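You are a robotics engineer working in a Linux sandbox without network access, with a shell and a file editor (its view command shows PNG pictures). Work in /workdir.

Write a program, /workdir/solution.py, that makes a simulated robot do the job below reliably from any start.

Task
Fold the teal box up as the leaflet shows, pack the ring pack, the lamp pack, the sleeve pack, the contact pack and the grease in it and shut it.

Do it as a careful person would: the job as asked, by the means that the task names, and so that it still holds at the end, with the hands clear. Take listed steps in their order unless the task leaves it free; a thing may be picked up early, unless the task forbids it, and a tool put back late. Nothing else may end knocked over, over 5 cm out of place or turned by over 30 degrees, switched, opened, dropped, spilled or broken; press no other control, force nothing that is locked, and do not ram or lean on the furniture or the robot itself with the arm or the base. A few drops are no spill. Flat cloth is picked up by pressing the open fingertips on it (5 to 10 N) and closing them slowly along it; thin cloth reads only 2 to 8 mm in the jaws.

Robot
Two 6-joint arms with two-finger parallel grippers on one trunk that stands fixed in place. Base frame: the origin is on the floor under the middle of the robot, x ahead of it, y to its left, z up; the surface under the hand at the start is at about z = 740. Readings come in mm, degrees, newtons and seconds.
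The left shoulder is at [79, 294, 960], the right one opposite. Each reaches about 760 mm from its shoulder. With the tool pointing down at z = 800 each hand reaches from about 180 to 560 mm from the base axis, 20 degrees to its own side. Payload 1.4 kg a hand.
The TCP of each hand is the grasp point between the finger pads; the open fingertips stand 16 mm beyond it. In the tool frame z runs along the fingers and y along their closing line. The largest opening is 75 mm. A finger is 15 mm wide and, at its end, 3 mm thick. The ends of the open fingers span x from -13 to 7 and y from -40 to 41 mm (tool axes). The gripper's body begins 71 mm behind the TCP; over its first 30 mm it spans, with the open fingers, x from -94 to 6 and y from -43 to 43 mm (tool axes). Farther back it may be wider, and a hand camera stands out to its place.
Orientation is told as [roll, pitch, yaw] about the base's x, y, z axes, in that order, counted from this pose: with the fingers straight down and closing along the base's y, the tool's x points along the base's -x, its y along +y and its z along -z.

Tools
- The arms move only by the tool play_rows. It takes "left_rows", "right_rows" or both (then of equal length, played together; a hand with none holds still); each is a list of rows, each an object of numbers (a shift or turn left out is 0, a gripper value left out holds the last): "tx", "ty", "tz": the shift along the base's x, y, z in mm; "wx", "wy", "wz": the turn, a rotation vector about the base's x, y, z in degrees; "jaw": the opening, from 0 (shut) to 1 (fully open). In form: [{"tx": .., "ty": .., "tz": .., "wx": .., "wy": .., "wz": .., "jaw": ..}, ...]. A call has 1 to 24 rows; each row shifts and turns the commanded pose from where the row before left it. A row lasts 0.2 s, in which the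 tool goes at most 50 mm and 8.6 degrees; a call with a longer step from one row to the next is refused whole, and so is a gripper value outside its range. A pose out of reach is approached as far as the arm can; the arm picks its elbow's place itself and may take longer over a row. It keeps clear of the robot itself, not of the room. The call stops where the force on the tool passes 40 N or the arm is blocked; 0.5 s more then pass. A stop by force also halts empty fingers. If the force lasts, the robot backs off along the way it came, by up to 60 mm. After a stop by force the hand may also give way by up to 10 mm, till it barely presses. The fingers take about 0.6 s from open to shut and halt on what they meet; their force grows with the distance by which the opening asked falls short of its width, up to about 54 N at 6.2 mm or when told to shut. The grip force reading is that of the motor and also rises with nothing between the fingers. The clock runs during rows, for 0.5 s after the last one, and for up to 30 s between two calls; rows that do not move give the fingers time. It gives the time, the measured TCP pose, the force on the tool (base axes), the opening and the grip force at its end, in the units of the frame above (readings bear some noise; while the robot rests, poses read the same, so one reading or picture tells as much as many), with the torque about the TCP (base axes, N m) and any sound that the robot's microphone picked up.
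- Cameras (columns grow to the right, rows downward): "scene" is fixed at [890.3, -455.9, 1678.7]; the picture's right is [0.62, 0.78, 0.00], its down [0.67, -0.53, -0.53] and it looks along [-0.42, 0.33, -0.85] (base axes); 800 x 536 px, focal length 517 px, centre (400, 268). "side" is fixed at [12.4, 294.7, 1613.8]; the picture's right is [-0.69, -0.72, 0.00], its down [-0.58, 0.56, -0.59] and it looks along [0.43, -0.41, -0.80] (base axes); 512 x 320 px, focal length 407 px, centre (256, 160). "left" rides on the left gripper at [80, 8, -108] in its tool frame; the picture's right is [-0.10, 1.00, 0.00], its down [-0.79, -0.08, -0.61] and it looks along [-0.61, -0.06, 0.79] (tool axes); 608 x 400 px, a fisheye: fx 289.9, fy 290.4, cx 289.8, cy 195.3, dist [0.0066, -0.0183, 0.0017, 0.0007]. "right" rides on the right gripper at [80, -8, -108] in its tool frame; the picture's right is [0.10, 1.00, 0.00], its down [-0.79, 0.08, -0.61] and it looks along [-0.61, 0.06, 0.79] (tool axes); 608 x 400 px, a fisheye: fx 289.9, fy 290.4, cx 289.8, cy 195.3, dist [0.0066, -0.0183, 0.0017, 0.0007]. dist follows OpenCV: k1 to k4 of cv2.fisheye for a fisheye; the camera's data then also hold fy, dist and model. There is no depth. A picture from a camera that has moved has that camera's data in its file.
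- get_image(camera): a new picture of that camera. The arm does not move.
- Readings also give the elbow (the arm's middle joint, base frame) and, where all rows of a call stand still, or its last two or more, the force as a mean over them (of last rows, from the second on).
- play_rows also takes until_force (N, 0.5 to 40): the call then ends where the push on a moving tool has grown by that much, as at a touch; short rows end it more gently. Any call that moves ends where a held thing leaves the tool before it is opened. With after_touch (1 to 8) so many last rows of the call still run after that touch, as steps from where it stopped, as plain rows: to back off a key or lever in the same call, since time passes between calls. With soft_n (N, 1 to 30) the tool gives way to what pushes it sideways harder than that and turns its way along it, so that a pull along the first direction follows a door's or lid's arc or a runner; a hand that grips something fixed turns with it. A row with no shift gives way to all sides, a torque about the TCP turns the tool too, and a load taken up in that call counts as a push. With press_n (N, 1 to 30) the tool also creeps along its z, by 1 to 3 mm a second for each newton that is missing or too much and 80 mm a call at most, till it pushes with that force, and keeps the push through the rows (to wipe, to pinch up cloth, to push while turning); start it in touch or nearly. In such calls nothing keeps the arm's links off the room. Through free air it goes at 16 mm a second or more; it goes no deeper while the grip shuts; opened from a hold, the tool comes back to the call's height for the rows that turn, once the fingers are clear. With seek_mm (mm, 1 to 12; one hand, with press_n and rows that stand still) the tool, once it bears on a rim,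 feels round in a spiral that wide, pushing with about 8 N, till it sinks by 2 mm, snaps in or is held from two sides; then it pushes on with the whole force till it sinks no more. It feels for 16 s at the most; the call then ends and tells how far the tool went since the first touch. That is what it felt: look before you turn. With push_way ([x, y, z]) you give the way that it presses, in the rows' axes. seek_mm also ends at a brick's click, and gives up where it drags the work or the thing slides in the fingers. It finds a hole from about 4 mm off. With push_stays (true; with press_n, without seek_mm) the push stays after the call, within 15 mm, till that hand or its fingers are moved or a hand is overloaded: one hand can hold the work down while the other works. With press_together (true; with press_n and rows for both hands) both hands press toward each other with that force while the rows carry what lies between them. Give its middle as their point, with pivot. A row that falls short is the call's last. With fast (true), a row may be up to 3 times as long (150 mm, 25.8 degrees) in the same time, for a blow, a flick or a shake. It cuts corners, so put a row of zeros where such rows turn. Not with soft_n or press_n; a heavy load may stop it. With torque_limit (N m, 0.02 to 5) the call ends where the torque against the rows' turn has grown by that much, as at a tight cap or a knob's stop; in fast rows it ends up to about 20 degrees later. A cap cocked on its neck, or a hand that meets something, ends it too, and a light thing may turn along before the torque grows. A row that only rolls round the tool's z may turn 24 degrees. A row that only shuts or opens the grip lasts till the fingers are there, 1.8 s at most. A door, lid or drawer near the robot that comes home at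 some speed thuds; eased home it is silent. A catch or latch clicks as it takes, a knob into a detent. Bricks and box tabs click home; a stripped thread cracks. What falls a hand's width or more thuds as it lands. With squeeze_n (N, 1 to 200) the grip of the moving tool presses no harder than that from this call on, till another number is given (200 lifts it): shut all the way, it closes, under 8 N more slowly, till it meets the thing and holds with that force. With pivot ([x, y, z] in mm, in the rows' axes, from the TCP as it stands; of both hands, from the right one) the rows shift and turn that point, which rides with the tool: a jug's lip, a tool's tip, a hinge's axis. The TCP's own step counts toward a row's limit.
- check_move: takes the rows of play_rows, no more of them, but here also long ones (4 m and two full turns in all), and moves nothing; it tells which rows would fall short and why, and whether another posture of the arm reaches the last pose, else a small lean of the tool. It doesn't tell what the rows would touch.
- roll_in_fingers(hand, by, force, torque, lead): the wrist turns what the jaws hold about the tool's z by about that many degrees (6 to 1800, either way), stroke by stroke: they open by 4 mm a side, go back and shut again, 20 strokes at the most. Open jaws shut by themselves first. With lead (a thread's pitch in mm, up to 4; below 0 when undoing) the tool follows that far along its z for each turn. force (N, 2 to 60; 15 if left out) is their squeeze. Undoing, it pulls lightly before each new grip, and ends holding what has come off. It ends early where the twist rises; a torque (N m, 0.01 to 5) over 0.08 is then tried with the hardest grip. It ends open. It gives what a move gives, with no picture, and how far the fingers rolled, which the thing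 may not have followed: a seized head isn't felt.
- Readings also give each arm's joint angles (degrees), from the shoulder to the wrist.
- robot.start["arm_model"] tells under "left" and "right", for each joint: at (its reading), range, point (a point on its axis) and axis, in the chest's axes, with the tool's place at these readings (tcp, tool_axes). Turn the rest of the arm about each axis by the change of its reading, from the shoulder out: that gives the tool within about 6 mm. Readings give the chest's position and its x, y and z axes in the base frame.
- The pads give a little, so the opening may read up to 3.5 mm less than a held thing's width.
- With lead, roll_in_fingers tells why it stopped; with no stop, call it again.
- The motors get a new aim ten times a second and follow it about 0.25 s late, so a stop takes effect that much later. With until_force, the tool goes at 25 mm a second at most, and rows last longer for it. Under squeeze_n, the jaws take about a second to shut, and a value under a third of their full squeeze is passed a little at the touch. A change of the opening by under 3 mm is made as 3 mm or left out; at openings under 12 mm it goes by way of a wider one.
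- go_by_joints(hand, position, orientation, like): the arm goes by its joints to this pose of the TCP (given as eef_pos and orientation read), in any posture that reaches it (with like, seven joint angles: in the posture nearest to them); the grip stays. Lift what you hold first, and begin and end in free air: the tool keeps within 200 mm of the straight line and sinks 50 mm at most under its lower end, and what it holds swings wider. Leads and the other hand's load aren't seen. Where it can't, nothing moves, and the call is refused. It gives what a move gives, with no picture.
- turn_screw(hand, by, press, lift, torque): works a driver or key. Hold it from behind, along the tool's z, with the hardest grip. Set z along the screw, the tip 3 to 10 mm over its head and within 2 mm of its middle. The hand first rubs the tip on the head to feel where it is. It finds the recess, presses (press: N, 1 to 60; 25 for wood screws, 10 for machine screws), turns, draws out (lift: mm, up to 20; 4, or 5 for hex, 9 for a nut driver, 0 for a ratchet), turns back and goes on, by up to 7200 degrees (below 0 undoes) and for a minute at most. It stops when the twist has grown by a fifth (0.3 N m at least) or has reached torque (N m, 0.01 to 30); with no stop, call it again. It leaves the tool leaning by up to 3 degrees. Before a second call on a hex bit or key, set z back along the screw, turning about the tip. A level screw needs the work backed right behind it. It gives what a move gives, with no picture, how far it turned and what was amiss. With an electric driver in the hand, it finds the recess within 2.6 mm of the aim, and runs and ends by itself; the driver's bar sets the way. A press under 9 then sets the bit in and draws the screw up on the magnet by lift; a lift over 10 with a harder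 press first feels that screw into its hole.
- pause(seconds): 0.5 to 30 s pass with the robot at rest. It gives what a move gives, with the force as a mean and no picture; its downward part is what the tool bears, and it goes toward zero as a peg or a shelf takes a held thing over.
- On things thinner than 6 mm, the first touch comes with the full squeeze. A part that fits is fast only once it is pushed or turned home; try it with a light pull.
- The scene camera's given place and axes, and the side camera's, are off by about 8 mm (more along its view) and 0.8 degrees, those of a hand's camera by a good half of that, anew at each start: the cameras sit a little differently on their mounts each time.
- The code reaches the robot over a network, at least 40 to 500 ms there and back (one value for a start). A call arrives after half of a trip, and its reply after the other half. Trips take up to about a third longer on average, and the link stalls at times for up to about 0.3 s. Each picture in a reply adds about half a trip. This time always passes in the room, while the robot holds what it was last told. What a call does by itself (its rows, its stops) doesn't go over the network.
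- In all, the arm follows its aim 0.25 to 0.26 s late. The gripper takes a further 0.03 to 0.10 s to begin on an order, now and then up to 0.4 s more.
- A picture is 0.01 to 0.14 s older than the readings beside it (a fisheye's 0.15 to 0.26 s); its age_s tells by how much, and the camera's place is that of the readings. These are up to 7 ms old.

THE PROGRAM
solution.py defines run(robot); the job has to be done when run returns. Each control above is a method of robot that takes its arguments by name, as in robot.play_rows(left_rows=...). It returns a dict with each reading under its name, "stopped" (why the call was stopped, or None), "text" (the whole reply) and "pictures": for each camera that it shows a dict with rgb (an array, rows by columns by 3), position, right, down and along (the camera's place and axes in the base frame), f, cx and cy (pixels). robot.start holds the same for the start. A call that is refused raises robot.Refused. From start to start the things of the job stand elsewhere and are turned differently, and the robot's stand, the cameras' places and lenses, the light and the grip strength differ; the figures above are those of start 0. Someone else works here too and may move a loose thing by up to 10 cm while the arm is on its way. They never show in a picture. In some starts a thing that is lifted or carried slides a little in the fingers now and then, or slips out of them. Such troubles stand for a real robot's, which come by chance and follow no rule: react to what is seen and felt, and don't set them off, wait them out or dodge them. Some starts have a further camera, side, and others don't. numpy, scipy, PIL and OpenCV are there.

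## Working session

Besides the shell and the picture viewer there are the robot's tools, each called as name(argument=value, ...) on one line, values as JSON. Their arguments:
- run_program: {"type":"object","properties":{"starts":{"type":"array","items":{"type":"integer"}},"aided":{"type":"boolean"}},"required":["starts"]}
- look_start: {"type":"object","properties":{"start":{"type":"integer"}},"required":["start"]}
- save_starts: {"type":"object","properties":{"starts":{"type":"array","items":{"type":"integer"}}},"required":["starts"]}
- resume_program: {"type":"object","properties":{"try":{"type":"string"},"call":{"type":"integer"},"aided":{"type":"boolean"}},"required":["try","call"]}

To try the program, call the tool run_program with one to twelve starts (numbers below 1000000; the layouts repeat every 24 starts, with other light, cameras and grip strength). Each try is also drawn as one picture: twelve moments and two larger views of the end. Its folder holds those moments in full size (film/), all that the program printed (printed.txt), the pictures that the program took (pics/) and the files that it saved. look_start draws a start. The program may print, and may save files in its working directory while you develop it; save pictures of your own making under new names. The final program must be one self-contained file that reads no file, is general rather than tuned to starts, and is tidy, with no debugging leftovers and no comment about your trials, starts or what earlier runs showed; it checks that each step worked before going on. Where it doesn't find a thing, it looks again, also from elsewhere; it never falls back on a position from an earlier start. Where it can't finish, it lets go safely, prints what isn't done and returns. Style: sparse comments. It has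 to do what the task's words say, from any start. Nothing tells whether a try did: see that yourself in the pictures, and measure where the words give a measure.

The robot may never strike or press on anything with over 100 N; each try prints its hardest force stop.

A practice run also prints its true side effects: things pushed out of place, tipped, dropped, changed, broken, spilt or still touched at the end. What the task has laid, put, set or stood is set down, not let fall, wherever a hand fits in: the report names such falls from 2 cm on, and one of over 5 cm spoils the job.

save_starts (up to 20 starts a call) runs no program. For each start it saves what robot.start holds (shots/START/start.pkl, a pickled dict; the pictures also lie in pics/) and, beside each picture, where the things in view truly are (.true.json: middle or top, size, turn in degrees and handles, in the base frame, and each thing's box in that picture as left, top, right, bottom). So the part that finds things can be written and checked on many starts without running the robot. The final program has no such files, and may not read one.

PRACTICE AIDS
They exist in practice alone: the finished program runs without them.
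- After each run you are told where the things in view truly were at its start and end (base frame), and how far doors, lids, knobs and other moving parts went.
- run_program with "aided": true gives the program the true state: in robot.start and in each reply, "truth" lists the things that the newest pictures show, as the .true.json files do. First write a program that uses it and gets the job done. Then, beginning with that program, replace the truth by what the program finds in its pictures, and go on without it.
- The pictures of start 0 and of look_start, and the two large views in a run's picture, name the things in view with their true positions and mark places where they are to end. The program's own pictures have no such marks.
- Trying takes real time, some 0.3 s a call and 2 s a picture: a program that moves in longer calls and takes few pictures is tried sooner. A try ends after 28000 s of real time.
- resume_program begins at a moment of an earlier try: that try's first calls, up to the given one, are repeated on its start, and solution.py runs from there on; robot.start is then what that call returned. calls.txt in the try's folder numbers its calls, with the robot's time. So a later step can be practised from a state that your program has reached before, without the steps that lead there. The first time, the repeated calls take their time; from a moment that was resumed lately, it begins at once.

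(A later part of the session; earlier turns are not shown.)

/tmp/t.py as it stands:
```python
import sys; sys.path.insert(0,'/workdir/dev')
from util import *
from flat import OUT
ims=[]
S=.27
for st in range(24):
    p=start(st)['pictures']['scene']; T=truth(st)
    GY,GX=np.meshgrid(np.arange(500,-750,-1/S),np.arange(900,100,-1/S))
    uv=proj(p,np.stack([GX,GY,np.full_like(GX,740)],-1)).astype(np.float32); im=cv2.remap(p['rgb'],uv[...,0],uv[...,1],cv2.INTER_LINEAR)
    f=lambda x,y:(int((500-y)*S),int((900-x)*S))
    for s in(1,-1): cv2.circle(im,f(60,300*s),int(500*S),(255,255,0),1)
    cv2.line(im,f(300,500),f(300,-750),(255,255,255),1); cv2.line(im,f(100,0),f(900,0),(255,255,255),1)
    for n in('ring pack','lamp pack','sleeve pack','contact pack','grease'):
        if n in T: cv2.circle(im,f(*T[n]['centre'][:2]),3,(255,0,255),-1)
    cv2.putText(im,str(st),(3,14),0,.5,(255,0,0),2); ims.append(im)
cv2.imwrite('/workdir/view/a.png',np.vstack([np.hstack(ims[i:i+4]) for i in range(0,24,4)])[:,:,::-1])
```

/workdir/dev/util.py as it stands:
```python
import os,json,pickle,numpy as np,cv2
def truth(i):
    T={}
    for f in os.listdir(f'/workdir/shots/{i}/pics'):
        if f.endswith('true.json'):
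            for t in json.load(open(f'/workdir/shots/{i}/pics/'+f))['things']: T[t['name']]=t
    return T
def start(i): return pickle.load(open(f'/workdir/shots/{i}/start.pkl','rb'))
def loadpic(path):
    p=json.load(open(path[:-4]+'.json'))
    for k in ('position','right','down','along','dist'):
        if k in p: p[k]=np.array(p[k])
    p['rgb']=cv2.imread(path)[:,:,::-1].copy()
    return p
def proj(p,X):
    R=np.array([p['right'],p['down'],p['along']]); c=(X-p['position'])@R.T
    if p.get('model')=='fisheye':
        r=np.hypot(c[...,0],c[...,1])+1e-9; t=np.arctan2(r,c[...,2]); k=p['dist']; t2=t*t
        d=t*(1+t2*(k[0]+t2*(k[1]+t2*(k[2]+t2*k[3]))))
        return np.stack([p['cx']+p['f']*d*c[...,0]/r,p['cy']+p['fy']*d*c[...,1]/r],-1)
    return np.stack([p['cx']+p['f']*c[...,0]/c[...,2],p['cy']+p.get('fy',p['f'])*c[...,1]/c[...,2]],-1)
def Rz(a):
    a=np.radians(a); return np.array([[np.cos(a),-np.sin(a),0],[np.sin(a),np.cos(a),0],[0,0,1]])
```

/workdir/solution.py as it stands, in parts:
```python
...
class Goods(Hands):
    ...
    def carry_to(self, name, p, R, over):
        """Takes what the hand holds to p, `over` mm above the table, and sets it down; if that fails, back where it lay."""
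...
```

```bash
cd /workdir && cat dev/t.py dev/s6.py; ls runs | tail -30
```

```text
import build,geom,time,sys,pickle
exec(geom.src()); np.set_printoptions(precision=1,suppress=True)
G=geom.checked(Job,globals())
def new(cal='cal80'):
    g=G()
    for h,x in pickle.load(open(f'/workdir/dev/cache/{cal}.pkl','rb')).items(): g.arms[h].errors=x; g.state[SLOT[h]]=x; g.resync(h)
    g.doing=''; return g
if __name__=='__main__':
    for cal in sys.argv[1:] or ['cal80']:
        print(cal); g=new(cal); g.put(500,-250,170); t=time.time()
        g.fold_tray(); print(g.robot.t); g.fold_lid(); g.persist('shut',g.shut); print(g.robot.t,time.time()-t)
# offline: re-chart from a run's survey pictures, plan parking, draw
from t import *; import glob
def load_view(d):
    k=dict(d['pic'],rgb=cv2.imdecode(d['png'],1)); a=None
    if d['hand']: a=Arm(d['hand']); a.q=d['q']
    return View(k,d['hand'],a)
class H(G):
    def find(s,name,views,*a,**k): return True
    def view(s,h): return None
    def take_up(s,name,p): s.w=GOODS[name][1]-1; r=super().take_up(name,p); s.log+=f" {name[:2]}{r and tuple(map(int,r))}"; return r
    def spot_for(s,*a): r=super().spot_for(*a); s.log+=f"->{tuple(map(int,r))}"; s.taken=a[1]; return r
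    def opening(s,h): return s.w
if __name__=='__main__':
  ims=[]
  for d in sum((sorted(glob.glob(f'/workdir/runs/{a}')) for a in sys.argv[1:]),[]):
    st=pickle.loads(pickle.load(open(d+'/states.pkl','rb'))[1]); P=[p for p in pickle.load(open(d+'/pics.pkl','rb')) if p['hand'] and p['n']<=st['n']]
    V=[load_view(p) for p in P][-10:]
    g=H(); g.doing=''; g.log=''; g.w=2; g.lim=(1,14,-99); g.state=st['state'].copy(); g.put(*g.state[BOX]); g.goods=st['goods']; g.packed=set(); g.taken=None
    for h in HANDS: g.arms[h].errors=g.state[SLOT[h]]; g.resync(h)
    g.chart(V); was={n:g.corners(n) for n in GOODS}
    try:
        g.clear_bench(); now={n:g.corners(n) for n in GOODS}; g.put(*PACKING); g.angles['front']=90; g.log+='\n   '; g.park('right')
        for n in GOODS: g.pack(n)
    except Trouble as x: print(x)
    print(d[-7:],g.log)
    im=np.zeros((*g.bare.shape,3),np.uint8); im[g.bare]=200; im[g.tall]=(0,0,200)
    if g.taken is not None: im[g.taken&g.bare]=(200,200,120)
    im=cv2.resize(im,None,fx=3,fy=3,interpolation=0)
    for n in GOODS:
        for C,c in ((was,(255,0,0)),(now,(0,150,0))): cv2.polylines(im,[cv2.convexHull((cells(C[n])*3+1).astype(np.int32))],True,c,2)
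    im=np.ascontiguousarray(im[::-1,::-1][:,:480]); cv2.putText(im,d[-7:],(5,20),0,.6,(0,255,255)); ims.append(im)
  while len(ims)%3: ims.append(ims[0]*0)
  cv2.imwrite('/workdir/view/a.png',np.vstack([np.hstack(ims[i:i+3]) for i in range(0,len(ims),3)]))
074_start32
074_start4
075_start10
075_start12
075_start14
075_start15
075_start2
075_start32
076_start0
076_start13
076_start16
076_start18
076_start19
076_start21
076_start22
076_start5
076_start6
076_start7
077_start0
077_start1
077_start11
077_start17
077_start18
077_start19
077_start20
077_start22
077_start23
077_start3
077_start4
077_start9
```

```bash
cd /workdir && grep -h -B3 -A8 "left the tool" runs/077_*/out.txt runs/076_*/out.txt runs/075_*/out.txt | grep -A6 -B2 "carry_to.*STOP" | cut -c1-250; echo; grep -A18 "^== 17" runs/077_start3/out.txt | cut -c1-220
```

```text
#335 carry_to t=734 l[-123 -215 87] e[1 -2 -5] F[3 -3 -1] o35/16 | sl=411,223,831t1
#336 carry_to t=736 l[-56 -37 89] e[0 -3 -3] F[3 -8 -1] o36/0 | sl=437,37,818t2
#337 carry_to t=738 STOP stopped in row 1 (left hand): the held thing left the tool; the comman l[-57 -37 85] e[-1 -3 49] F[0 0 0] o0/6 | sl=437,38,753
#338 carry_to t=740 l[-56 -37 101] e[1 -1 -4] F[-1 2 0] o0/6 | 
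#339 pack t=743 l[-25 -97 175] e[0 1 -3] F[-1 1 0] o75/0 | 
  find sleeve pack (array([444.,  27., 117.]), array([  7, -11,  -1]))
== 20 packing the contact pack after #340 real 50
#341 look t=745 l[24 -109 172] e[0 -2 -3] F[-1 1 0] o75/0 | 
 fit left ok 190/0 e[-0.5 -1.9 0.3] T:71/80
--
#358 take_up t=704 l[-155 -174 7] e[0 0 0] F[0 0 1] o75/0 | 
#359 take_up t=707 l[-156 -175 5] e[0 -1 -2] F[-1 0 -1] o48/16 | gr=454,201,751
#360 carry_to t=709 STOP stopped in row 4 (left hand): the held thing left the tool; the comman l[-155 -177 83] e[0 -2 -8] F[1 -2 0] o36/0 | gr=455,201,751
#361 carry_to t=711 l[-154 -177 102] e[1 -1 -3] F[1 0 -1] o0/44 | 
#362 pack t=716 l[59 -31 174] e[-1 -1 -4] F[-1 1 0] o75/0 | 
  find grease NONE
#364 hunt t=718 l[-103 -224 174] e[0 1 -1] F[-1 1 1] o75/0 | 
  find grease (array([452., 203.,  -0.]), array([-3,  2,  0]))
#366 look t=721 l[25 -108 175] e[2 0 0] F[-1 -1 -2] o75/0 | 
--
#317 take_up t=717 l[-193 -132 4] e[1 0 -3] F[6 -7 0] o48/16 | 
#318 carry_to t=719 l[-193 -135 85] e[0 -4 -5] F[5 -7 -1] o48/16 | gr=488,169,831t1
#319 carry_to t=722 STOP stopped in row 5 (left hand): the held thing left the tool; the comman ['heard: thud'] l[-130 -74 90] e[-176 -114 1] F[-4 7 0] o21/0 | gr=476,112,751
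#320 carry_to t=725 l[-130 -74 185] e[0 0 0] F[3 -5 -3] o0/42 | 
#321 pack t=729 l[54 -33 177] e[-2 -2 -1] F[-1 2 0] o75/0 | 
  find grease (array([472., 107., -37.]), array([-4, -5,  0]))
#323 look t=731 l[20 -109 176] e[0 0 1] F[1 2 0] o75/0 | 
 fit left ok 183/0 e[-0.6 -1.7 0.5] 
#325 take_up t=736 l[-150 -84 92] e[1 2 2] F[4 -5 -2] o75/0 | 
--
#330 take_up t=742 l[-156 -87 9] e[-2 1 2] F[1 0 2] o75/0 | 
#331 take_up t=746 l[-157 -89 7] e[-2 -1 0] F[-2 5 -1] o48/16 | gr=478,112,751
#332 carry_to t=748 STOP stopped in row 4 (left hand): the held thing left the tool; the comman l[-157 -89 88] e[0 0 -5] F[4 -6 -1] o24/0 | gr=470,114,751
#333 carry_to t=751 l[-156 -88 187] e[0 1 4] F[2 -3 -2] o0/38 | 
#334 pack t=756 l[55 -31 177] e[-2 -1 -1] F[-1 1 0] o75/0 | 
  find grease (array([465., 109., -21.]), array([-5, -5,  0]))
#336 look t=759 l[19 -108 177] e[-1 0 2] F[-1 2 0] o75/0 | 
 fit left ok 186/0 e[-0.5 -1.6 0.5] 
#338 take_up t=764 l[-146 -88 92] e[0 3 2] F[-4 5 0] o75/0 | 
--
#343 take_up t=770 l[-149 -93 7] e[0 -1 0] F[0 -1 0] o75/0 | 
#344 take_up t=773 l[-149 -93 4] e[0 -1 -3] F[2 -4 1] o48/16 | 
#345 carry_to t=776 STOP stopped in row 4 (left hand): the held thing left the tool; the comman l[-148 -95 89] e[1 -1 -1] F[0 -1 0] o20/0 | gr=467,127,751
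#346 carry_to t=779 l[-150 -94 184] e[-2 0 0] F[3 -6 -3] o0/41 | 
#347 pack t=784 l[54 -31 176] e[-3 -1 -2] F[0 3 1] o75/0 | 
  find grease (array([462., 123.,  -6.]), array([-5, -4,  0]))
#349 look t=786 l[20 -108 173] e[0 1 -2] F[0 1 0] o75/0 | 
 fit left ok 183/0 e[-0.2 -1.4 0.5] 
#351 take_up t=791 l[-150 -102 92] e[0 2 2] F[-2 3 0] o75/0 | 

== 17 packing the ring pack after #283 real 42
#284 look t=589 l[23 -107 174] e[-1 0 -1] F[0 1 0] o40/0 | Lid=4
 fit left ok 164/2 e[-1.1 -2.3 0.7] 
#286 take_up t=592 l[-253 -158 91] e[0 1 1] F[8 -6 0] o75/0 | 
#287 take_up t=593 l[-254 -158 41] e[-1 2 3] F[0 0 1] o75/0 | 
  find ring pack (array([540., 237.,  -8.]), array([-4,  1,  1]))
#289 take_up t=595 l[-247 -164 29] e[1 0 -5] F[-3 2 0] o75/0 | 
#290 take_up t=596 l[-250 -161 22] e[-2 3 6] F[-8 5 -2] o75/0 | 
#291 take_up t=597 l[-252 -162 16] e[-4 2 9] F[3 -2 1] o75/0 | 
#292 take_up t=598 l[-251 -162 7] e[-3 1 8] F[0 1 1] o75/0 | 
#293 take_up t=601 l[-250 -162 5] e[-2 1 6] F[0 0 2] o46/16 | 
#294 carry_to t=603 l[-248 -163 84] e[1 0 -7] F[5 -4 -3] o46/17 | ri=542,236,829t1
#295 carry_to t=605 l[-49 35 91] e[-1 -2 1] F[-2 7 -1] o46/17 | B=39 ri=461,-31,833t6
#296 carry_to t=606 l[-48 38 36] e[0 1 2] F[0 1 2] o46/17 | ri=463,-33,780t6
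#297 carry_to t=608 l[-49 37 13] e[-1 0 7] F[0 1 3] o46/16 | ri=462,-32,756t5
#298 carry_to t=610 l[-49 35 95] e[0 -2 -10] F[3 -6 -2] o56/0 | ri=463,-33,753
#299 pack t=612 l[-24 -29 175] e[-2 0 -3] F[-1 1 0] o75/0 | 
  find ring pack (array([462., -36., 118.]), array([-1, -3,  0]))
== 18 packing the lamp pack after #300 real 44
```

```bash
cd /workdir && for d in runs/077_* runs/076_*; do echo $d $(sed -n '/^== 17/,/^== 22/p' $d/out.txt | grep "carry_to" | grep " t[0-9]* z" | cut -c1-150 | tr '\n' ';'); done; cat dev/geom.py
```

```text
runs/077_start0
runs/077_start1
runs/077_start11
runs/077_start17
runs/077_start18
runs/077_start19
runs/077_start20
runs/077_start22
runs/077_start23
runs/077_start3
runs/077_start4
runs/077_start9
runs/076_start0
runs/076_start13
runs/076_start16
runs/076_start18
runs/076_start19
runs/076_start21
runs/076_start22
runs/076_start5
runs/076_start6
runs/076_start7
"""offline clearance check: fake robot + point models"""
import numpy as np, build
from scipy.spatial import cKDTree
ns={}; exec(build.source('a'),ns); Arm=ns['Arm']; turn=ns['turn']; X,Y,Z=np.eye(3); from flat import OUT
from scipy.spatial.transform import Rotation as Rot
def boxpts(lo,hi,d=10):
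    g=np.stack(np.meshgrid(*[np.linspace(a,b,max(2,int((b-a)/d)+2)) for a,b in zip(lo,hi)]),-1).reshape(-1,3)
    return g[((g==lo)|(g==hi)).any(1)]
def cyl(a,b,r,d=12):
    u=(b-a)/np.linalg.norm(b-a); v=np.cross(u,[.3,.5,.81]); v/=np.linalg.norm(v); w=np.cross(u,v); t=np.linspace(0,2*np.pi,int(6.3*r/d)+3)
    ring=np.outer(np.cos(t),v)+np.outer(np.sin(t),w)
    return np.concatenate([c+ring*r for c in np.linspace(a,b,int(np.linalg.norm(b-a)/d)+2)]+[c+ring*r/2 for c in (a,b)])
FIN=np.array([(x,y,z) for z in np.linspace(16,-71,16) for x in np.linspace(-np.interp(-z,(-16,31,44,52),(8,45,62,92)),7,int(3+(16-z)/8)) for y in (0,min(26,(16-z)*.36))])
BODY=np.concatenate([boxpts((-94,-43,-101),(6,43,-71)),cyl(np.array([-44,0,-101.]),np.array([-44,0,-200.]),31),boxpts((60,-26,-130),(102,26,-90)),cyl(np.array([-15,0,-140.]),np.array([80,0,-112.]),8)])
def hand(arm,q,jaw,fingers=True,body=True):
    p,R,P,A=arm.chain(q); o=[]
    if fingers: o+=[(FIN*[1,s,1]+Y*s*(jaw/2+2))@R.T+p for s in(1,-1)]
    if body:
        w=A[4]*-arm.sign; o+=[BODY@R.T+p,cyl(P[4],P[4]+w*95,31),cyl(P[3]-A[3]*35,P[3]+A[3]*35,32),cyl(P[3],P[4]+w*60,25),cyl(P[3],P[2],28,20)]
    return np.concatenate(o)
PAN={ # parent, hinge point, outward, polygon
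'base':(None,None,None,[(-100,-85),(100,-85),(100,85),(-100,85)]),
'F':('base',(0,-86.8),(0,-1),[(-102,-87),(102,-87),(102,-139),(-102,-139)]),'T':('F',(0,-139.7),(0,-1),[(-98,-140),(98,-140),(98,-146),(-98,-146)]),
'I':('T',(0,-146.5),(0,-1),[(-98,-147),(98,-147),(96,-199),(-96,-199)]),'B':('base',(0,86.4),(0,1),[(-102,87),(102,87),(102,139),(-102,139)]),
'Lid':('B',(0,139.2),(0,1),[(-97,140),(97,140),(97,303),(-97,303)]),'Flap':('Lid',(0,303),(0,1),[(-92,303),(92,303),(81,350),(-81,350)])}
for n,s in(('R',1),('L',-1)):
    PAN[n]=('base',(101.5*s,0),(s,0),[(101.5*s,-84),(155*s,-84),(155*s,84),(101.5*s,84)])
    PAN[n+'w']=('Lid',(97.1*s,0),(s,0),[(97*s,146),(122*s,162),(143*s,198),(143*s,281),(97*s,297)])
    for e,t in(('Fe',-1),('Be',1)): PAN[n+e]=(n,(0,83*t),(0,t),[(105*s,83*t),(105*s,143.5*t),(143*s,143.5*t),(153.5*s,123*t),(153.5*s,83*t)])
def fill(poly):
    import cv2; P=np.array(poly,np.float32); g=np.stack(np.meshgrid(np.arange(P[:,0].min(),P[:,0].max(),6),np.arange(P[:,1].min(),P[:,1].max(),6)),-1).reshape(-1,2)
    g=[p for p in g if cv2.pointPolygonTest(P,tuple(map(float,p)),False)>0]+[p for a,b in zip(P,np.roll(P,1,0)) for p in np.linspace(a,b,int(np.linalg.norm(a-b)/4)+2)]
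    return np.c_[np.array(g),np.full(len(g),1.5)]
PTS={n:fill(v[3]) for n,v in PAN.items()}
def panels(ang):
    out={}
    for n in PAN:
        P=PTS[n]; m=n
        while PAN[m][0]:
            par,h,u,_=PAN[m]; h=np.array([*h,1.5]); P=(P-h)@turn(np.cross([*u,0],Z),ang.get(m,0)).T+h; m=par
        out[n]=P
    return out
class Fake:
    def __init__(s):
        s.arms={h:Arm(h) for h in('left','right')}; s.pose={'left':(np.array([330,200,980.]),ns['tool'](0)),'right':(np.array([320,-200,970.]),ns['tool'](0))}; s.jaw={h:75 for h in s.arms}; s.t=0; s.start=s.reply(); s.trace=[]
    def reply(s):
        r=dict(stopped=None,text='',time=s.t)
        for h,(p,R) in s.pose.items(): r.update({h+'_eef_pos':p,h+'_orientation':Rot.from_matrix(R@ns['tool'](0).T).as_euler('xyz',degrees=True),h+'_opening':s.jaw[h],h+'_finger_force':0,h+'_ft_force':np.zeros(3)})
        return r
    def pause(s,seconds): s.t+=seconds; s.trace=[]; return s.reply()
    def play_rows(s,**k):
        s.trace=[]; n=len(k.get('left_rows') or k.get('right_rows')); s.t+=n*.2+.9
        for i in range(n):
            for h in s.arms:
                if h+'_rows' in k:
                    r=k[h+'_rows'][i]; v=np.array([r.get(a,0) for a in('tx','ty','tz','wx','wy','wz')],float); p,R=s.pose[h]
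                    assert np.linalg.norm(v[:3])<=50 and np.linalg.norm(v[3:])<=8.6,v
                    s.pose[h]=p+v[:3],ns['rotvec'](v[3:])@R; s.jaw[h]=r.get('jaw',s.jaw[h]/75)*75
            s.trace.append((dict(s.pose),dict(s.jaw)))
        return s.reply()
def checked(Base,N):
    """prints per step: least ik room, hand-hand gap, gap of hand bodies to the raised panels"""
    import sys
    class G(Base):
        loud=False
        def __init__(s): super().__init__(Fake()); s.worst={}; s.edge=(-.21,275); s.packed=set(); s.crk=0
        def where(s):
            f=sys._getframe(2)
            while f.f_code.co_name in build.SKIP: f=f.f_back
            return f.f_code.co_name,f
        def opening(s,h): return dict(crack=60,lock_front=9,press_tabs=9).get(s.where()[0],2)
        def view(s,h): return None
        def urge(s,h,way,u,extra=0,*a): s.go(**{h:[way]},step=10); return 0
        def fit(s,*a,**k): return True
        def lock_front(s): super().lock_front(); s.clicks=2; s.angles.update(front=90)
        def call(s,name,**a):
            r=super().call(name,**a); tr=s.robot.trace; hs=[h for h in s.arms if h+'_rows' in a]
            if not tr: return r
            room=gap=bb=999; who=why=''; fn,f=s.where(); ang={build.SH[n]:v for n,v in s.angles.items() if n!='base'}
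            P=panels(ang); names=[n for n in P if P[n][:,2].max()>8 and fn not in('bend','shut','raise_back','slip_under_lid','twist')]
            for pose,jaw in tr[::-2]:
                ik={}
                for h in s.arms:
                    m=s.arms[h]; ik[h]=m.ik(*pose[h])
                    if h in hs and ik[h][1]<room: room=ik[h][1]; why=h[0]+'-'+WHY[int(np.argmin(m.why))]
                C={h:hand(s.arms[h],ik[h][0],jaw[h]) for h in ik}; gap=min(gap,cKDTree(C['left']).query(C['right'][::2],distance_upper_bound=80)[0].min())
                for h in hs:
                    m=s.arms[h]; B=s.local(hand(m,ik[h][0]+m.errors[:6]+m.sag(ik[h][0]),jaw[h],False)+m.shift(m.errors)); t=cKDTree(B)
                    for n,d in [('table',B[:,2].min())]+[(n,t.query(P[n],distance_upper_bound=40)[0].min()) for n in names]:
                        if d<bb: bb,who=d,h[0]+n
            if room<s.lim[0] or gap<s.lim[1] or bb<s.lim[2]: print(f"  {s.doing}/{fn}:{f.f_lineno} "+(f"room {room:.0f}{why} " if room<s.lim[0] else '')+(f"gap {gap:.0f} " if gap<s.lim[1] else '')+(f"body {bb:.0f} {who}" if bb<s.lim[2] else ''))
            return r
        lim=(3,14,6)
    return G
WHY='span j4 j5 j6 j3 cam plate wrist J4 wall'.split()
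def src(): return build.source().replace("room = min((510 - span)","self.why = ((510 - span)").replace("        return vec(self.sign * bearing(out)","        room = min(self.why)\n        return vec(self.sign * bearing(out)")
```

```bash
cd /workdir && sed -n '/^#310 /,/^#372 /p' runs/076_start13/out.txt | cut -c1-200; grep -c "carry_to.*STOP" runs/07[4-7]_*/out.txt | grep -v ":0"
```

```text
#310 restate t=661 | 
#311 look t=663 l[28 -127 176] e[1 -1 1] F[0 1 0] o75/0 | 
 fit left ok 191/1 e[1. -1.5 0.3] T:69/79
#313 look t=666 r[72 129 175] e[1 -2 0] F[7 0 -2] o0/44 | 
 fit right ok 234/11 e[0.2 -0. -0. ] T:69/79
== 17 packing the ring pack after #314 real 52
#315 look t=668 l[26 -108 175] e[1 -1 0] F[1 -2 0] o75/0 | 
 fit left ok 191/2 e[-1.2 -0.5 0.1] T:69/79
#317 take_up t=670 l[-204 -68 92] e[0 -1 2] F[-8 5 0] o75/0 | 
#318 take_up t=672 l[-205 -68 41] e[-1 -1 3] F[1 -1 0] o75/0 | 
  find ring pack (array([542., 125.,  74.]), array([-1,  2,  2]))
#320 take_up t=674 l[-198 -73 28] e[2 -3 -6] F[-2 1 -1] o75/0 | 
#321 take_up t=675 l[-203 -68 25] e[-2 2 9] F[6 -5 1] o75/0 | 
#322 take_up t=676 l[-204 -68 15] e[-4 3 8] F[6 -4 1] o75/0 | 
#323 take_up t=677 l[-203 -67 8] e[-3 3 9] F[0 0 0] o75/0 | 
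#324 take_up t=680 l[-202 -67 5] e[-2 3 6] F[-2 1 0] o49/17 | ri=545,119,750
#325 carry_to t=682 l[-201 -67 89] e[1 0 -2] F[7 -7 -1] o49/16 | ri=543,120,834t1
#326 carry_to t=684 l[-46 36 86] e[2 -1 -4] F[-5 10 -1] o49/16 | ri=452,-45,828t8
#327 carry_to t=685 l[-46 37 37] e[2 0 2] F[0 2 0] o49/17 | LBe=92 ri=453,-46,780t7
#328 carry_to t=687 l[-48 38 10] e[0 1 4] F[5 -9 2] o48/16 | ri=458,-46,754t2
#329 carry_to t=690 l[-49 37 97] e[-1 -1 -8] F[-4 7 0] o57/0 | ri=458,-45,753
#330 pack t=692 l[-22 -28 176] e[-1 1 -2] F[1 0 0] o75/0 | 
  find ring pack (array([458., -47., 110.]), array([ 0, -2, -2]))
== 18 packing the grease after #331 real 53
#332 look t=694 l[24 -107 174] e[0 0 -1] F[-1 1 0] o75/0 | 
 fit left ok 188/2 e[-1.1 -0.9 0. ] T:69/79
#334 take_up t=699 l[-169 -259 92] e[-1 2 2] F[-4 3 0] o75/0 | 
#335 take_up t=701 l[-168 -260 41] e[0 1 3] F[-1 1 1] o75/0 | 
  find grease (array([428., 282., -62.]), array([2, 2, 0]))
#337 take_up t=703 l[-168 -262 36] e[1 1 2] F[1 0 1] o75/0 | 
#338 take_up t=704 l[-171 -263 17] e[-1 0 1] F[5 -3 1] o75/0 | 
#339 take_up t=705 l[-171 -262 8] e[-2 1 1] F[0 0 0] o75/0 | 
#340 take_up t=708 l[-170 -263 6] e[-1 0 -1] F[0 0 0] o48/16 | gr=427,281,751
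#341 carry_to t=710 l[-168 -264 89] e[2 -1 -4] F[4 -2 -1] o48/16 | gr=426,281,832t1
#342 carry_to t=714 ['left hand out of reach, approached as far as the arm can: row 19 (row 19: the arm would meet the other arm; sh'] l[9 10 94] e[-37 -30 2] F[3 -7 0] o48/17 | gr=392,-40,836t1
packing the grease: a pose was out of reach
#343 let_go t=716 l[9 10 94] e[0 0 0] F[-1 -1 0] o48/18 | 
#344 let_go t=718 l[13 5 122] e[2 1 -6] F[0 0 -1] o75/0 | gr=391,-40,754
#345 let_go t=719 r[70 132 174] e[0 0 0] F[1 0 0] o0/44 | 
#346 let_go t=721 r[70 132 174] e[0 0 0] F[2 1 0] o0/45 | 
#347 park t=723 l[-89 -318 188] e[2 4 -2] F[-5 4 1] o75/0 | 
#348 restate t=724 | 
#349 park t=726 r[180 213 189] e[-2 1 -1] F[-4 2 0] o0/45 | 
#350 restate t=727 | 
#351 look t=729 l[26 -127 175] e[0 0 0] F[0 0 1] o75/0 | 
 fit left ok 194/2 e[-0.2 -0.3 0.1] T:69/79
#353 look t=731 r[74 130 176] e[3 -1 1] F[1 0 0] o0/44 | 
 fit right ok 245/8 e[-0.9 -0.1 -0. ] Rw:105/98 T:69/79
#355 look t=733 l[24 -107 176] e[-1 0 1] F[-1 1 1] o75/0 | 
 fit left ok 197/1 e[-1.7 -0.9 -0.1] Rw:105/98 T:69/79
#357 take_up t=738 l[-170 -260 92] e[0 2 2] F[1 0 1] o75/0 | 
#358 take_up t=740 l[-169 -262 40] e[1 1 2] F[0 0 1] o75/0 | 
  find grease NONE
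#360 rise t=742 l[-168 -262 106] e[1 -1 -4] F[1 0 -3] o75/0 | 
#361 hunt t=746 l[-107 -299 173] e[1 0 -2] F[0 0 0] o75/0 | 
  find grease (array([392., -43.,   6.]), array([ 1, -3,  0]))
#363 take_up t=749 ['left hand out of reach, approached as far as the arm can: row 8 (row 8: the arm would meet the other arm; shor'] l[-7 -7 102] e[-16 -18 12] F[2 -9 -1] o75/0 | 
packing the grease: a pose was out of reach
#364 let_go t=750 l[-7 -7 102] e[0 0 0] F[1 -4 0] o75/0 | 
#365 let_go t=753 l[4 -7 129] e[-1 -3 -6] F[0 -4 -1] o75/0 | 
#366 let_go t=754 r[72 132 176] e[0 0 0] F[-2 0 0] o0/45 | 
#367 let_go t=756 r[72 132 176] e[0 0 0] F[-1 1 0] o0/45 | 
#368 park t=758 l[-93 -323 187] e[-2 0 -3] F[1 0 -1] o75/0 | 
#369 restate t=759 | 
#370 park t=760 r[180 213 189] e[-1 1 -1] F[4 -2 -2] o0/45 | 
#371 restate t=761 | 
#372 look t=764 l[28 -128 175] e[2 -1 0] F[2 -4 -3] o75/0 | 
runs/074_start1/out.txt:1
runs/076_start0/out.txt:3
runs/077_start0/out.txt:1
runs/077_start3/out.txt:1
```

```bash
cd /workdir && grep -B4 -A4 "carry_to.*STOP" runs/074_start1/out.txt runs/077_start3/out.txt runs/076_start0/out.txt | cut -c1-220 | sed 's/^runs.//; s/out.txt//' ; grep -h "take_up.*o48/1" runs/07[5-7]_*/out.txt | grep "gr=" | wc -l
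```

```text
074_start1/-#20 carry_to t=38 l[-150 -381 43] e[0 -2 -6] F[-2 2 -2] o50/16 | ri=489,83,785t1
074_start1/-#21 carry_to t=41 l[-43 -554 44] e[-2 0 -1] F[-3 6 -3] o50/16 | ri=326,198,784t8
074_start1/-#22 carry_to t=42 l[-44 -553 34] e[-2 1 1] F[-2 3 -1] o50/16 | ri=327,198,775t7
074_start1/-#23 carry_to t=45 l[-41 -554 8] e[1 0 3] F[1 0 8] o48/16 | ri=325,197,750
074_start1/:#24 carry_to t=46 STOP stopped in row 1 (left hand): the force on the tool passed its limit a l[-40 -553 8] e[0 1 -95] F[0 -1 2] o55/0 | ri=325,196,750
074_start1/-clearing the table: stopped in row 1 (left hand): the force on the tool passed its limit at 40 N (the readings are from after the stop); the commanded pose is now the measured one
074_start1/-#25 let_go t=47 l[-40 -553 8] e[0 0 0] F[-1 -1 0] o52/0 | 
074_start1/-#26 let_go t=50 l[-33 -560 107] e[1 0 -3] F[0 -1 -3] o75/0 | 
074_start1/-#27 let_go t=52 r[139 -89 190] e[0 0 0] F[0 1 1] o75/0 | 
--
077_start3/-#356 take_up t=702 l[-155 -173 35] e[0 1 1] F[0 1 0] o75/0 | 
077_start3/-#357 take_up t=703 l[-156 -173 16] e[-1 1 0] F[-2 2 0] o75/0 | 
077_start3/-#358 take_up t=704 l[-155 -174 7] e[0 0 0] F[0 0 1] o75/0 | 
077_start3/-#359 take_up t=707 l[-156 -175 5] e[0 -1 -2] F[-1 0 -1] o48/16 | gr=454,201,751
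077_start3/:#360 carry_to t=709 STOP stopped in row 4 (left hand): the held thing left the tool; the comman l[-155 -177 83] e[0 -2 -8] F[1 -2 0] o36/0 | gr=455,201,751
077_start3/-#361 carry_to t=711 l[-154 -177 102] e[1 -1 -3] F[1 0 -1] o0/44 | 
077_start3/-#362 pack t=716 l[59 -31 174] e[-1 -1 -4] F[-1 1 0] o75/0 | 
077_start3/-  find grease NONE
077_start3/-#364 hunt t=718 l[-103 -224 174] e[0 1 -1] F[-1 1 1] o75/0 | 
--
076_start0/-#315 take_up t=713 l[-194 -131 15] e[0 0 -1] F[-1 0 2] o75/0 | 
076_start0/-#316 take_up t=714 l[-195 -131 6] e[0 0 -1] F[0 -1 1] o75/0 | 
076_start0/-#317 take_up t=717 l[-193 -132 4] e[1 0 -3] F[6 -7 0] o48/16 | 
076_start0/-#318 carry_to t=719 l[-193 -135 85] e[0 -4 -5] F[5 -7 -1] o48/16 | gr=488,169,831t1
076_start0/:#319 carry_to t=722 STOP stopped in row 5 (left hand): the held thing left the tool; the comman ['heard: thud'] l[-130 -74 90] e[-176 -114 1] F[-4 7 0] o21/0 | gr=476,112,751
076_start0/-#320 carry_to t=725 l[-130 -74 185] e[0 0 0] F[3 -5 -3] o0/42 | 
076_start0/-#321 pack t=729 l[54 -33 177] e[-2 -2 -1] F[-1 2 0] o75/0 | 
076_start0/-  find grease (array([472., 107., -37.]), array([-4, -5,  0]))
076_start0/-#323 look t=731 l[20 -109 176] e[0 0 1] F[1 2 0] o75/0 | 
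--
076_start0/-#328 take_up t=740 l[-153 -86 36] e[2 2 2] F[1 -1 1] o75/0 | 
076_start0/-#329 take_up t=741 l[-156 -87 17] e[-1 0 1] F[2 -3 1] o75/0 | 
076_start0/-#330 take_up t=742 l[-156 -87 9] e[-2 1 2] F[1 0 2] o75/0 | 
076_start0/-#331 take_up t=746 l[-157 -89 7] e[-2 -1 0] F[-2 5 -1] o48/16 | gr=478,112,751
076_start0/:#332 carry_to t=748 STOP stopped in row 4 (left hand): the held thing left the tool; the comman l[-157 -89 88] e[0 0 -5] F[4 -6 -1] o24/0 | gr=470,114,751
076_start0/-#333 carry_to t=751 l[-156 -88 187] e[0 1 4] F[2 -3 -2] o0/38 | 
076_start0/-#334 pack t=756 l[55 -31 177] e[-2 -1 -1] F[-1 1 0] o75/0 | 
076_start0/-  find grease (array([465., 109., -21.]), array([-5, -5,  0]))
076_start0/-#336 look t=759 l[19 -108 177] e[-1 0 2] F[-1 2 0] o75/0 | 
--
076_start0/-#341 take_up t=767 l[-149 -90 38] e[0 3 4] F[1 0 0] o75/0 | 
076_start0/-#342 take_up t=769 l[-149 -94 16] e[0 -1 0] F[3 -3 1] o75/0 | 
076_start0/-#343 take_up t=770 l[-149 -93 7] e[0 -1 0] F[0 -1 0] o75/0 | 
076_start0/-#344 take_up t=773 l[-149 -93 4] e[0 -1 -3] F[2 -4 1] o48/16 | 
076_start0/:#345 carry_to t=776 STOP stopped in row 4 (left hand): the held thing left the tool; the comman l[-148 -95 89] e[1 -1 -1] F[0 -1 0] o20/0 | gr=467,127,751
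076_start0/-#346 carry_to t=779 l[-150 -94 184] e[-2 0 0] F[3 -6 -3] o0/41 | 
076_start0/-#347 pack t=784 l[54 -31 176] e[-3 -1 -2] F[0 3 1] o75/0 | 
076_start0/-  find grease (array([462., 123.,  -6.]), array([-5, -4,  0]))
076_start0/-#349 look t=786 l[20 -108 173] e[0 1 -2] F[0 1 0] o75/0 | 
41
```

```bash
cd /workdir && for d in runs/077_* runs/076_*; do sed -n '/^== 17/,/^== 22/p' $d/out.txt | grep "carry_to" | awk -v d=$d '{ if (match($0,/l\[(-?[0-9]+) (-?[0-9]+) (-?[0-9]+)\] e\[(-?[0-9]+) (-?[0-9]+) (-?[0-9]+)\]/)) { s=substr($0,RSTART,RLENGTH); gsub(/[^-0-9 ]/," ",s); split(s,a," "); if (a[3]<60 && (a[6]>10 || a[5]>6 || a[5]<-6 || a[4]>6 || a[4]<-6)) print d, $0 } }' | cut -c1-200; done
```

```text
runs/077_start3 #314 carry_to t=634 l[0 -27 19] e[-1 4 12] F[2 -3 6] o39/16 | 403,-24,208 la=390,-1,761t13
runs/076_start0 #361 carry_to t=812 l[46 41 17] e[0 1 12] F[0 -2 3] o48/16 | gr=364,-96,754t1
runs/076_start6 #414 carry_to t=884 l[2 -30 17] e[1 1 12] F[1 -1 7] o39/16 | ri=444,-39,753 gr=361,-87,753 sl=418,25,753 la=368,-4,761t13
```

```bash
cd /workdir && grep -A16 "^== 18" runs/077_start3/out.txt | cut -c1-200 | tail -9; for d in runs/077_*; do sed -n '/^== 17/,/^== 22/p' $d/out.txt | grep -n " t[0-9]* z\|,[0-9]* t[0-9]" | cut -c1-200 | sed "s|^|$d |"; done;  for d in runs/077_*; do sed -n '/^== 17/,/^== 22/p' $d/out.txt | grep  "carry_to.* l\[[-0-9]* [-0-9]* [0-9]\?[0-9]\] " | grep -o "l\[[-0-9]* [-0-9]* [12]\?[0-9]\] e[^|]*|.*" | cut -c1-100; done
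```

```text
#308 take_up t=623 l[-248 20 19] e[-3 3 12] F[1 -1 1] o75/0 | 
#309 take_up t=624 l[-248 20 10] e[-3 3 11] F[-6 7 -1] o75/0 | 
#310 take_up t=628 l[-247 20 6] e[-1 3 7] F[0 0 1] o39/16 | 
#311 carry_to t=629 l[-247 18 86] e[0 -2 -6] F[-5 6 -1] o39/16 | la=628,76,830t2
#312 carry_to t=631 l[1 -32 88] e[0 -1 -4] F[-3 6 0] o39/17 | la=386,3,828t16
#313 carry_to t=632 l[0 -31 36] e[-1 0 1] F[0 3 0] o39/16 | la=387,2,777t15
#314 carry_to t=634 l[0 -27 19] e[-1 4 12] F[2 -3 6] o39/16 | 403,-24,208 la=390,-1,761t13
#315 carry_to t=637 l[0 -28 99] e[0 -1 -6] F[-1 -1 -1] o49/0 | la=389,1,754
#316 pack t=639 l[22 -97 177] e[-2 2 -1] F[-2 2 0] o75/0 | 
l[-48 37 13] e[0 0 5] F[2 -3 3] o47/16 | ri=464,-28,758t8
l[1 -27 15] e[0 4 10] F[-3 3 3] o39/17 | la=394,-2,758t6
l[57 -32 7] e[0 0 1] F[1 -1 2] o31/16 | co=339,-21,752t1
l[46 40 12] e[0 0 7] F[0 -1 3] o48/17 | gr=386,-81,753
l[-49 37 10] e[-1 0 4] F[2 -2 3] o46/19 | ri=461,-29,753
l[2 -33 9] e[1 -2 3] F[-3 3 2] o39/17 | la=384,8,754
l[-57 -35 11] e[-1 -1 5] F[0 -1 4] o34/20 | sl=435,39,753
l[57 -34 9] e[0 -2 4] F[1 -2 3] o31/18 | co=334,-16,752
l[46 38 11] e[0 -2 2] F[0 -1 2] o48/19 | gr=379,-73,754
l[-48 38 11] e[0 1 3] F[1 0 2] o47/19 | ri=459,-35,756t6
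l[1 -30 8] e[0 1 1] F[1 0 1] o39/16 | la=382,-2,754t1
l[-55 -34 9] e[1 0 4] F[0 0 2] o36/17 | la=382,-3,754 sl=432,25,753
l[58 -31 11] e[1 1 3] F[0 0 2] o31/18 | co=331,-26,752t1
l[48 39 9] e[2 -1 4] F[0 1 2] o48/19 | gr=377,-86,754
l[-259 -47 13] e[-2 3 6] F[2 -2 2] o46/16 | ri=615,145,753t5
l[-50 39 16] e[-2 2 8] F[2 -2 2] o47/16 | 403,-20,208 B=38 ri=467,-33,756t6
l[0 -31 11] e[-1 0 4] F[0 1 2] o39/16 | la=390,7,754
l[-56 -35 7] e[0 -1 2] F[1 0 2] o35/16 | ri=467,-33,753 sl=438,34,753
l[57 -32 10] e[0 0 3] F[0 1 3] o31/16 | la=390,7,754 co=334,-10,752
l[45 40 11] e[-1 0 5] F[0 1 2] o48/16 | gr=383,-75,754
l[-242 -154 2] e[-1 2 2] F[-1 0 2] o47/16 | ri=544,222,750
l[-49 38 11] e[-1 1 7] F[1 0 3] o47/16 | ri=461,-39,757t6
l[2 -30 11] e[1 1 3] F[0 1 2] o39/16 | la=383,1,754t1
l[-55 -33 8] e[1 1 1] F[0 -1 2] o35/16 | sl=433,32,753
l[57 -31 11] e[0 1 5] F[1 1 4] o31/16 | co=334,-23,752
l[45 41 11] e[-1 1 3] F[-3 7 1] o48/17 | gr=379,-82,754
l[-48 36 8] e[0 -1 4] F[2 -3 2] o47/17 | ri=462,-28,753
l[1 -30 10] e[0 1 3] F[-1 3 2] o39/16 | la=386,11,754t1
l[-55 -37 9] e[1 -3 3] F[0 -1 4] o35/17 | sl=434,40,753t1
l[57 -33 10] e[0 -1 3] F[0 -1 4] o31/17 | co=336,-17,752
l[46 41 10] e[0 1 2] F[1 -2 2] o48/17 | gr=381,-77,754
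l[-49 37 13] e[-1 0 7] F[0 1 3] o46/16 | ri=462,-32,756t5
l[0 -27 19] e[-1 4 12] F[2 -3 6] o39/16 | 403,-24,208 la=390,-1,761t13
l[-57 -35 8] e[-1 -1 2] F[1 -2 2] o35/16 | sl=436,35,753
l[57 -32 10] e[0 0 6] F[0 2 4] o31/17 | co=337,-21,752t1
l[44 40 14] e[-2 0 8] F[0 2 2] o48/17 | gr=382,-77,754
l[-49 37 13] e[-1 0 6] F[1 0 3] o46/18 | ri=467,-29,755t4
l[3 -31 8] e[2 0 1] F[0 -1 3] o39/19 | la=386,10,754
l[-57 -35 10] e[-1 -1 2] F[0 0 2] o35/18 | sl=440,39,753t1
l[56 -32 8] e[-1 0 4] F[0 -1 3] o31/19 | co=341,-19,752
l[44 42 11] e[-2 2 4] F[-1 2 1] o48/18 | gr=386,-78,754t1
l[-49 37 14] e[-1 0 7] F[0 -1 4] o46/16 | ri=458,-33,756t5
l[0 -30 9] e[-1 1 4] F[1 -1 -1] o39/16 | la=381,3,754
l[-56 -33 8] e[0 1 2] F[0 1 2] o35/17 | sl=430,30,753t1
l[57 -31 9] e[0 1 3] F[0 0 3] o31/16 | co=330,-23,752t1
l[46 40 8] e[0 0 3] F[-1 2 2] o48/16 | gr=375,-81,754
```

```bash
cd /workdir && for d in runs/07[4-7]_*; do sed -n '/^== 17/,/^== 22/p' $d/out.txt | grep "| [-0-9]*,[-0-9]*,[0-9]* t[0-9]" | cut -c1-200 | sed "s|^|$d |"; done; grep -h "^== 17\|^== 18\|^== 19" runs/075_start2/out.txt
```

```text
runs/075_start2 #295 carry_to t=581 l[-51 51 53] e[-3 9 17] F[-1 0 4] o46/19 | 401,-24,209 t4 z747 B=37 LBe=86 L=90 ri=473,-46,796t11
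runs/075_start32 #276 carry_to t=549 l[-50 55 44] e[-2 13 13] F[-4 8 0] o47/16 | 398,-26,207 t9 z754 B=37 LBe=84 ri=467,-56,791t20
== 17 packing the ring pack after #284 real 43
== 18 packing the grease after #299 real 45
== 19 packing the sleeve pack after #314 real 46
```

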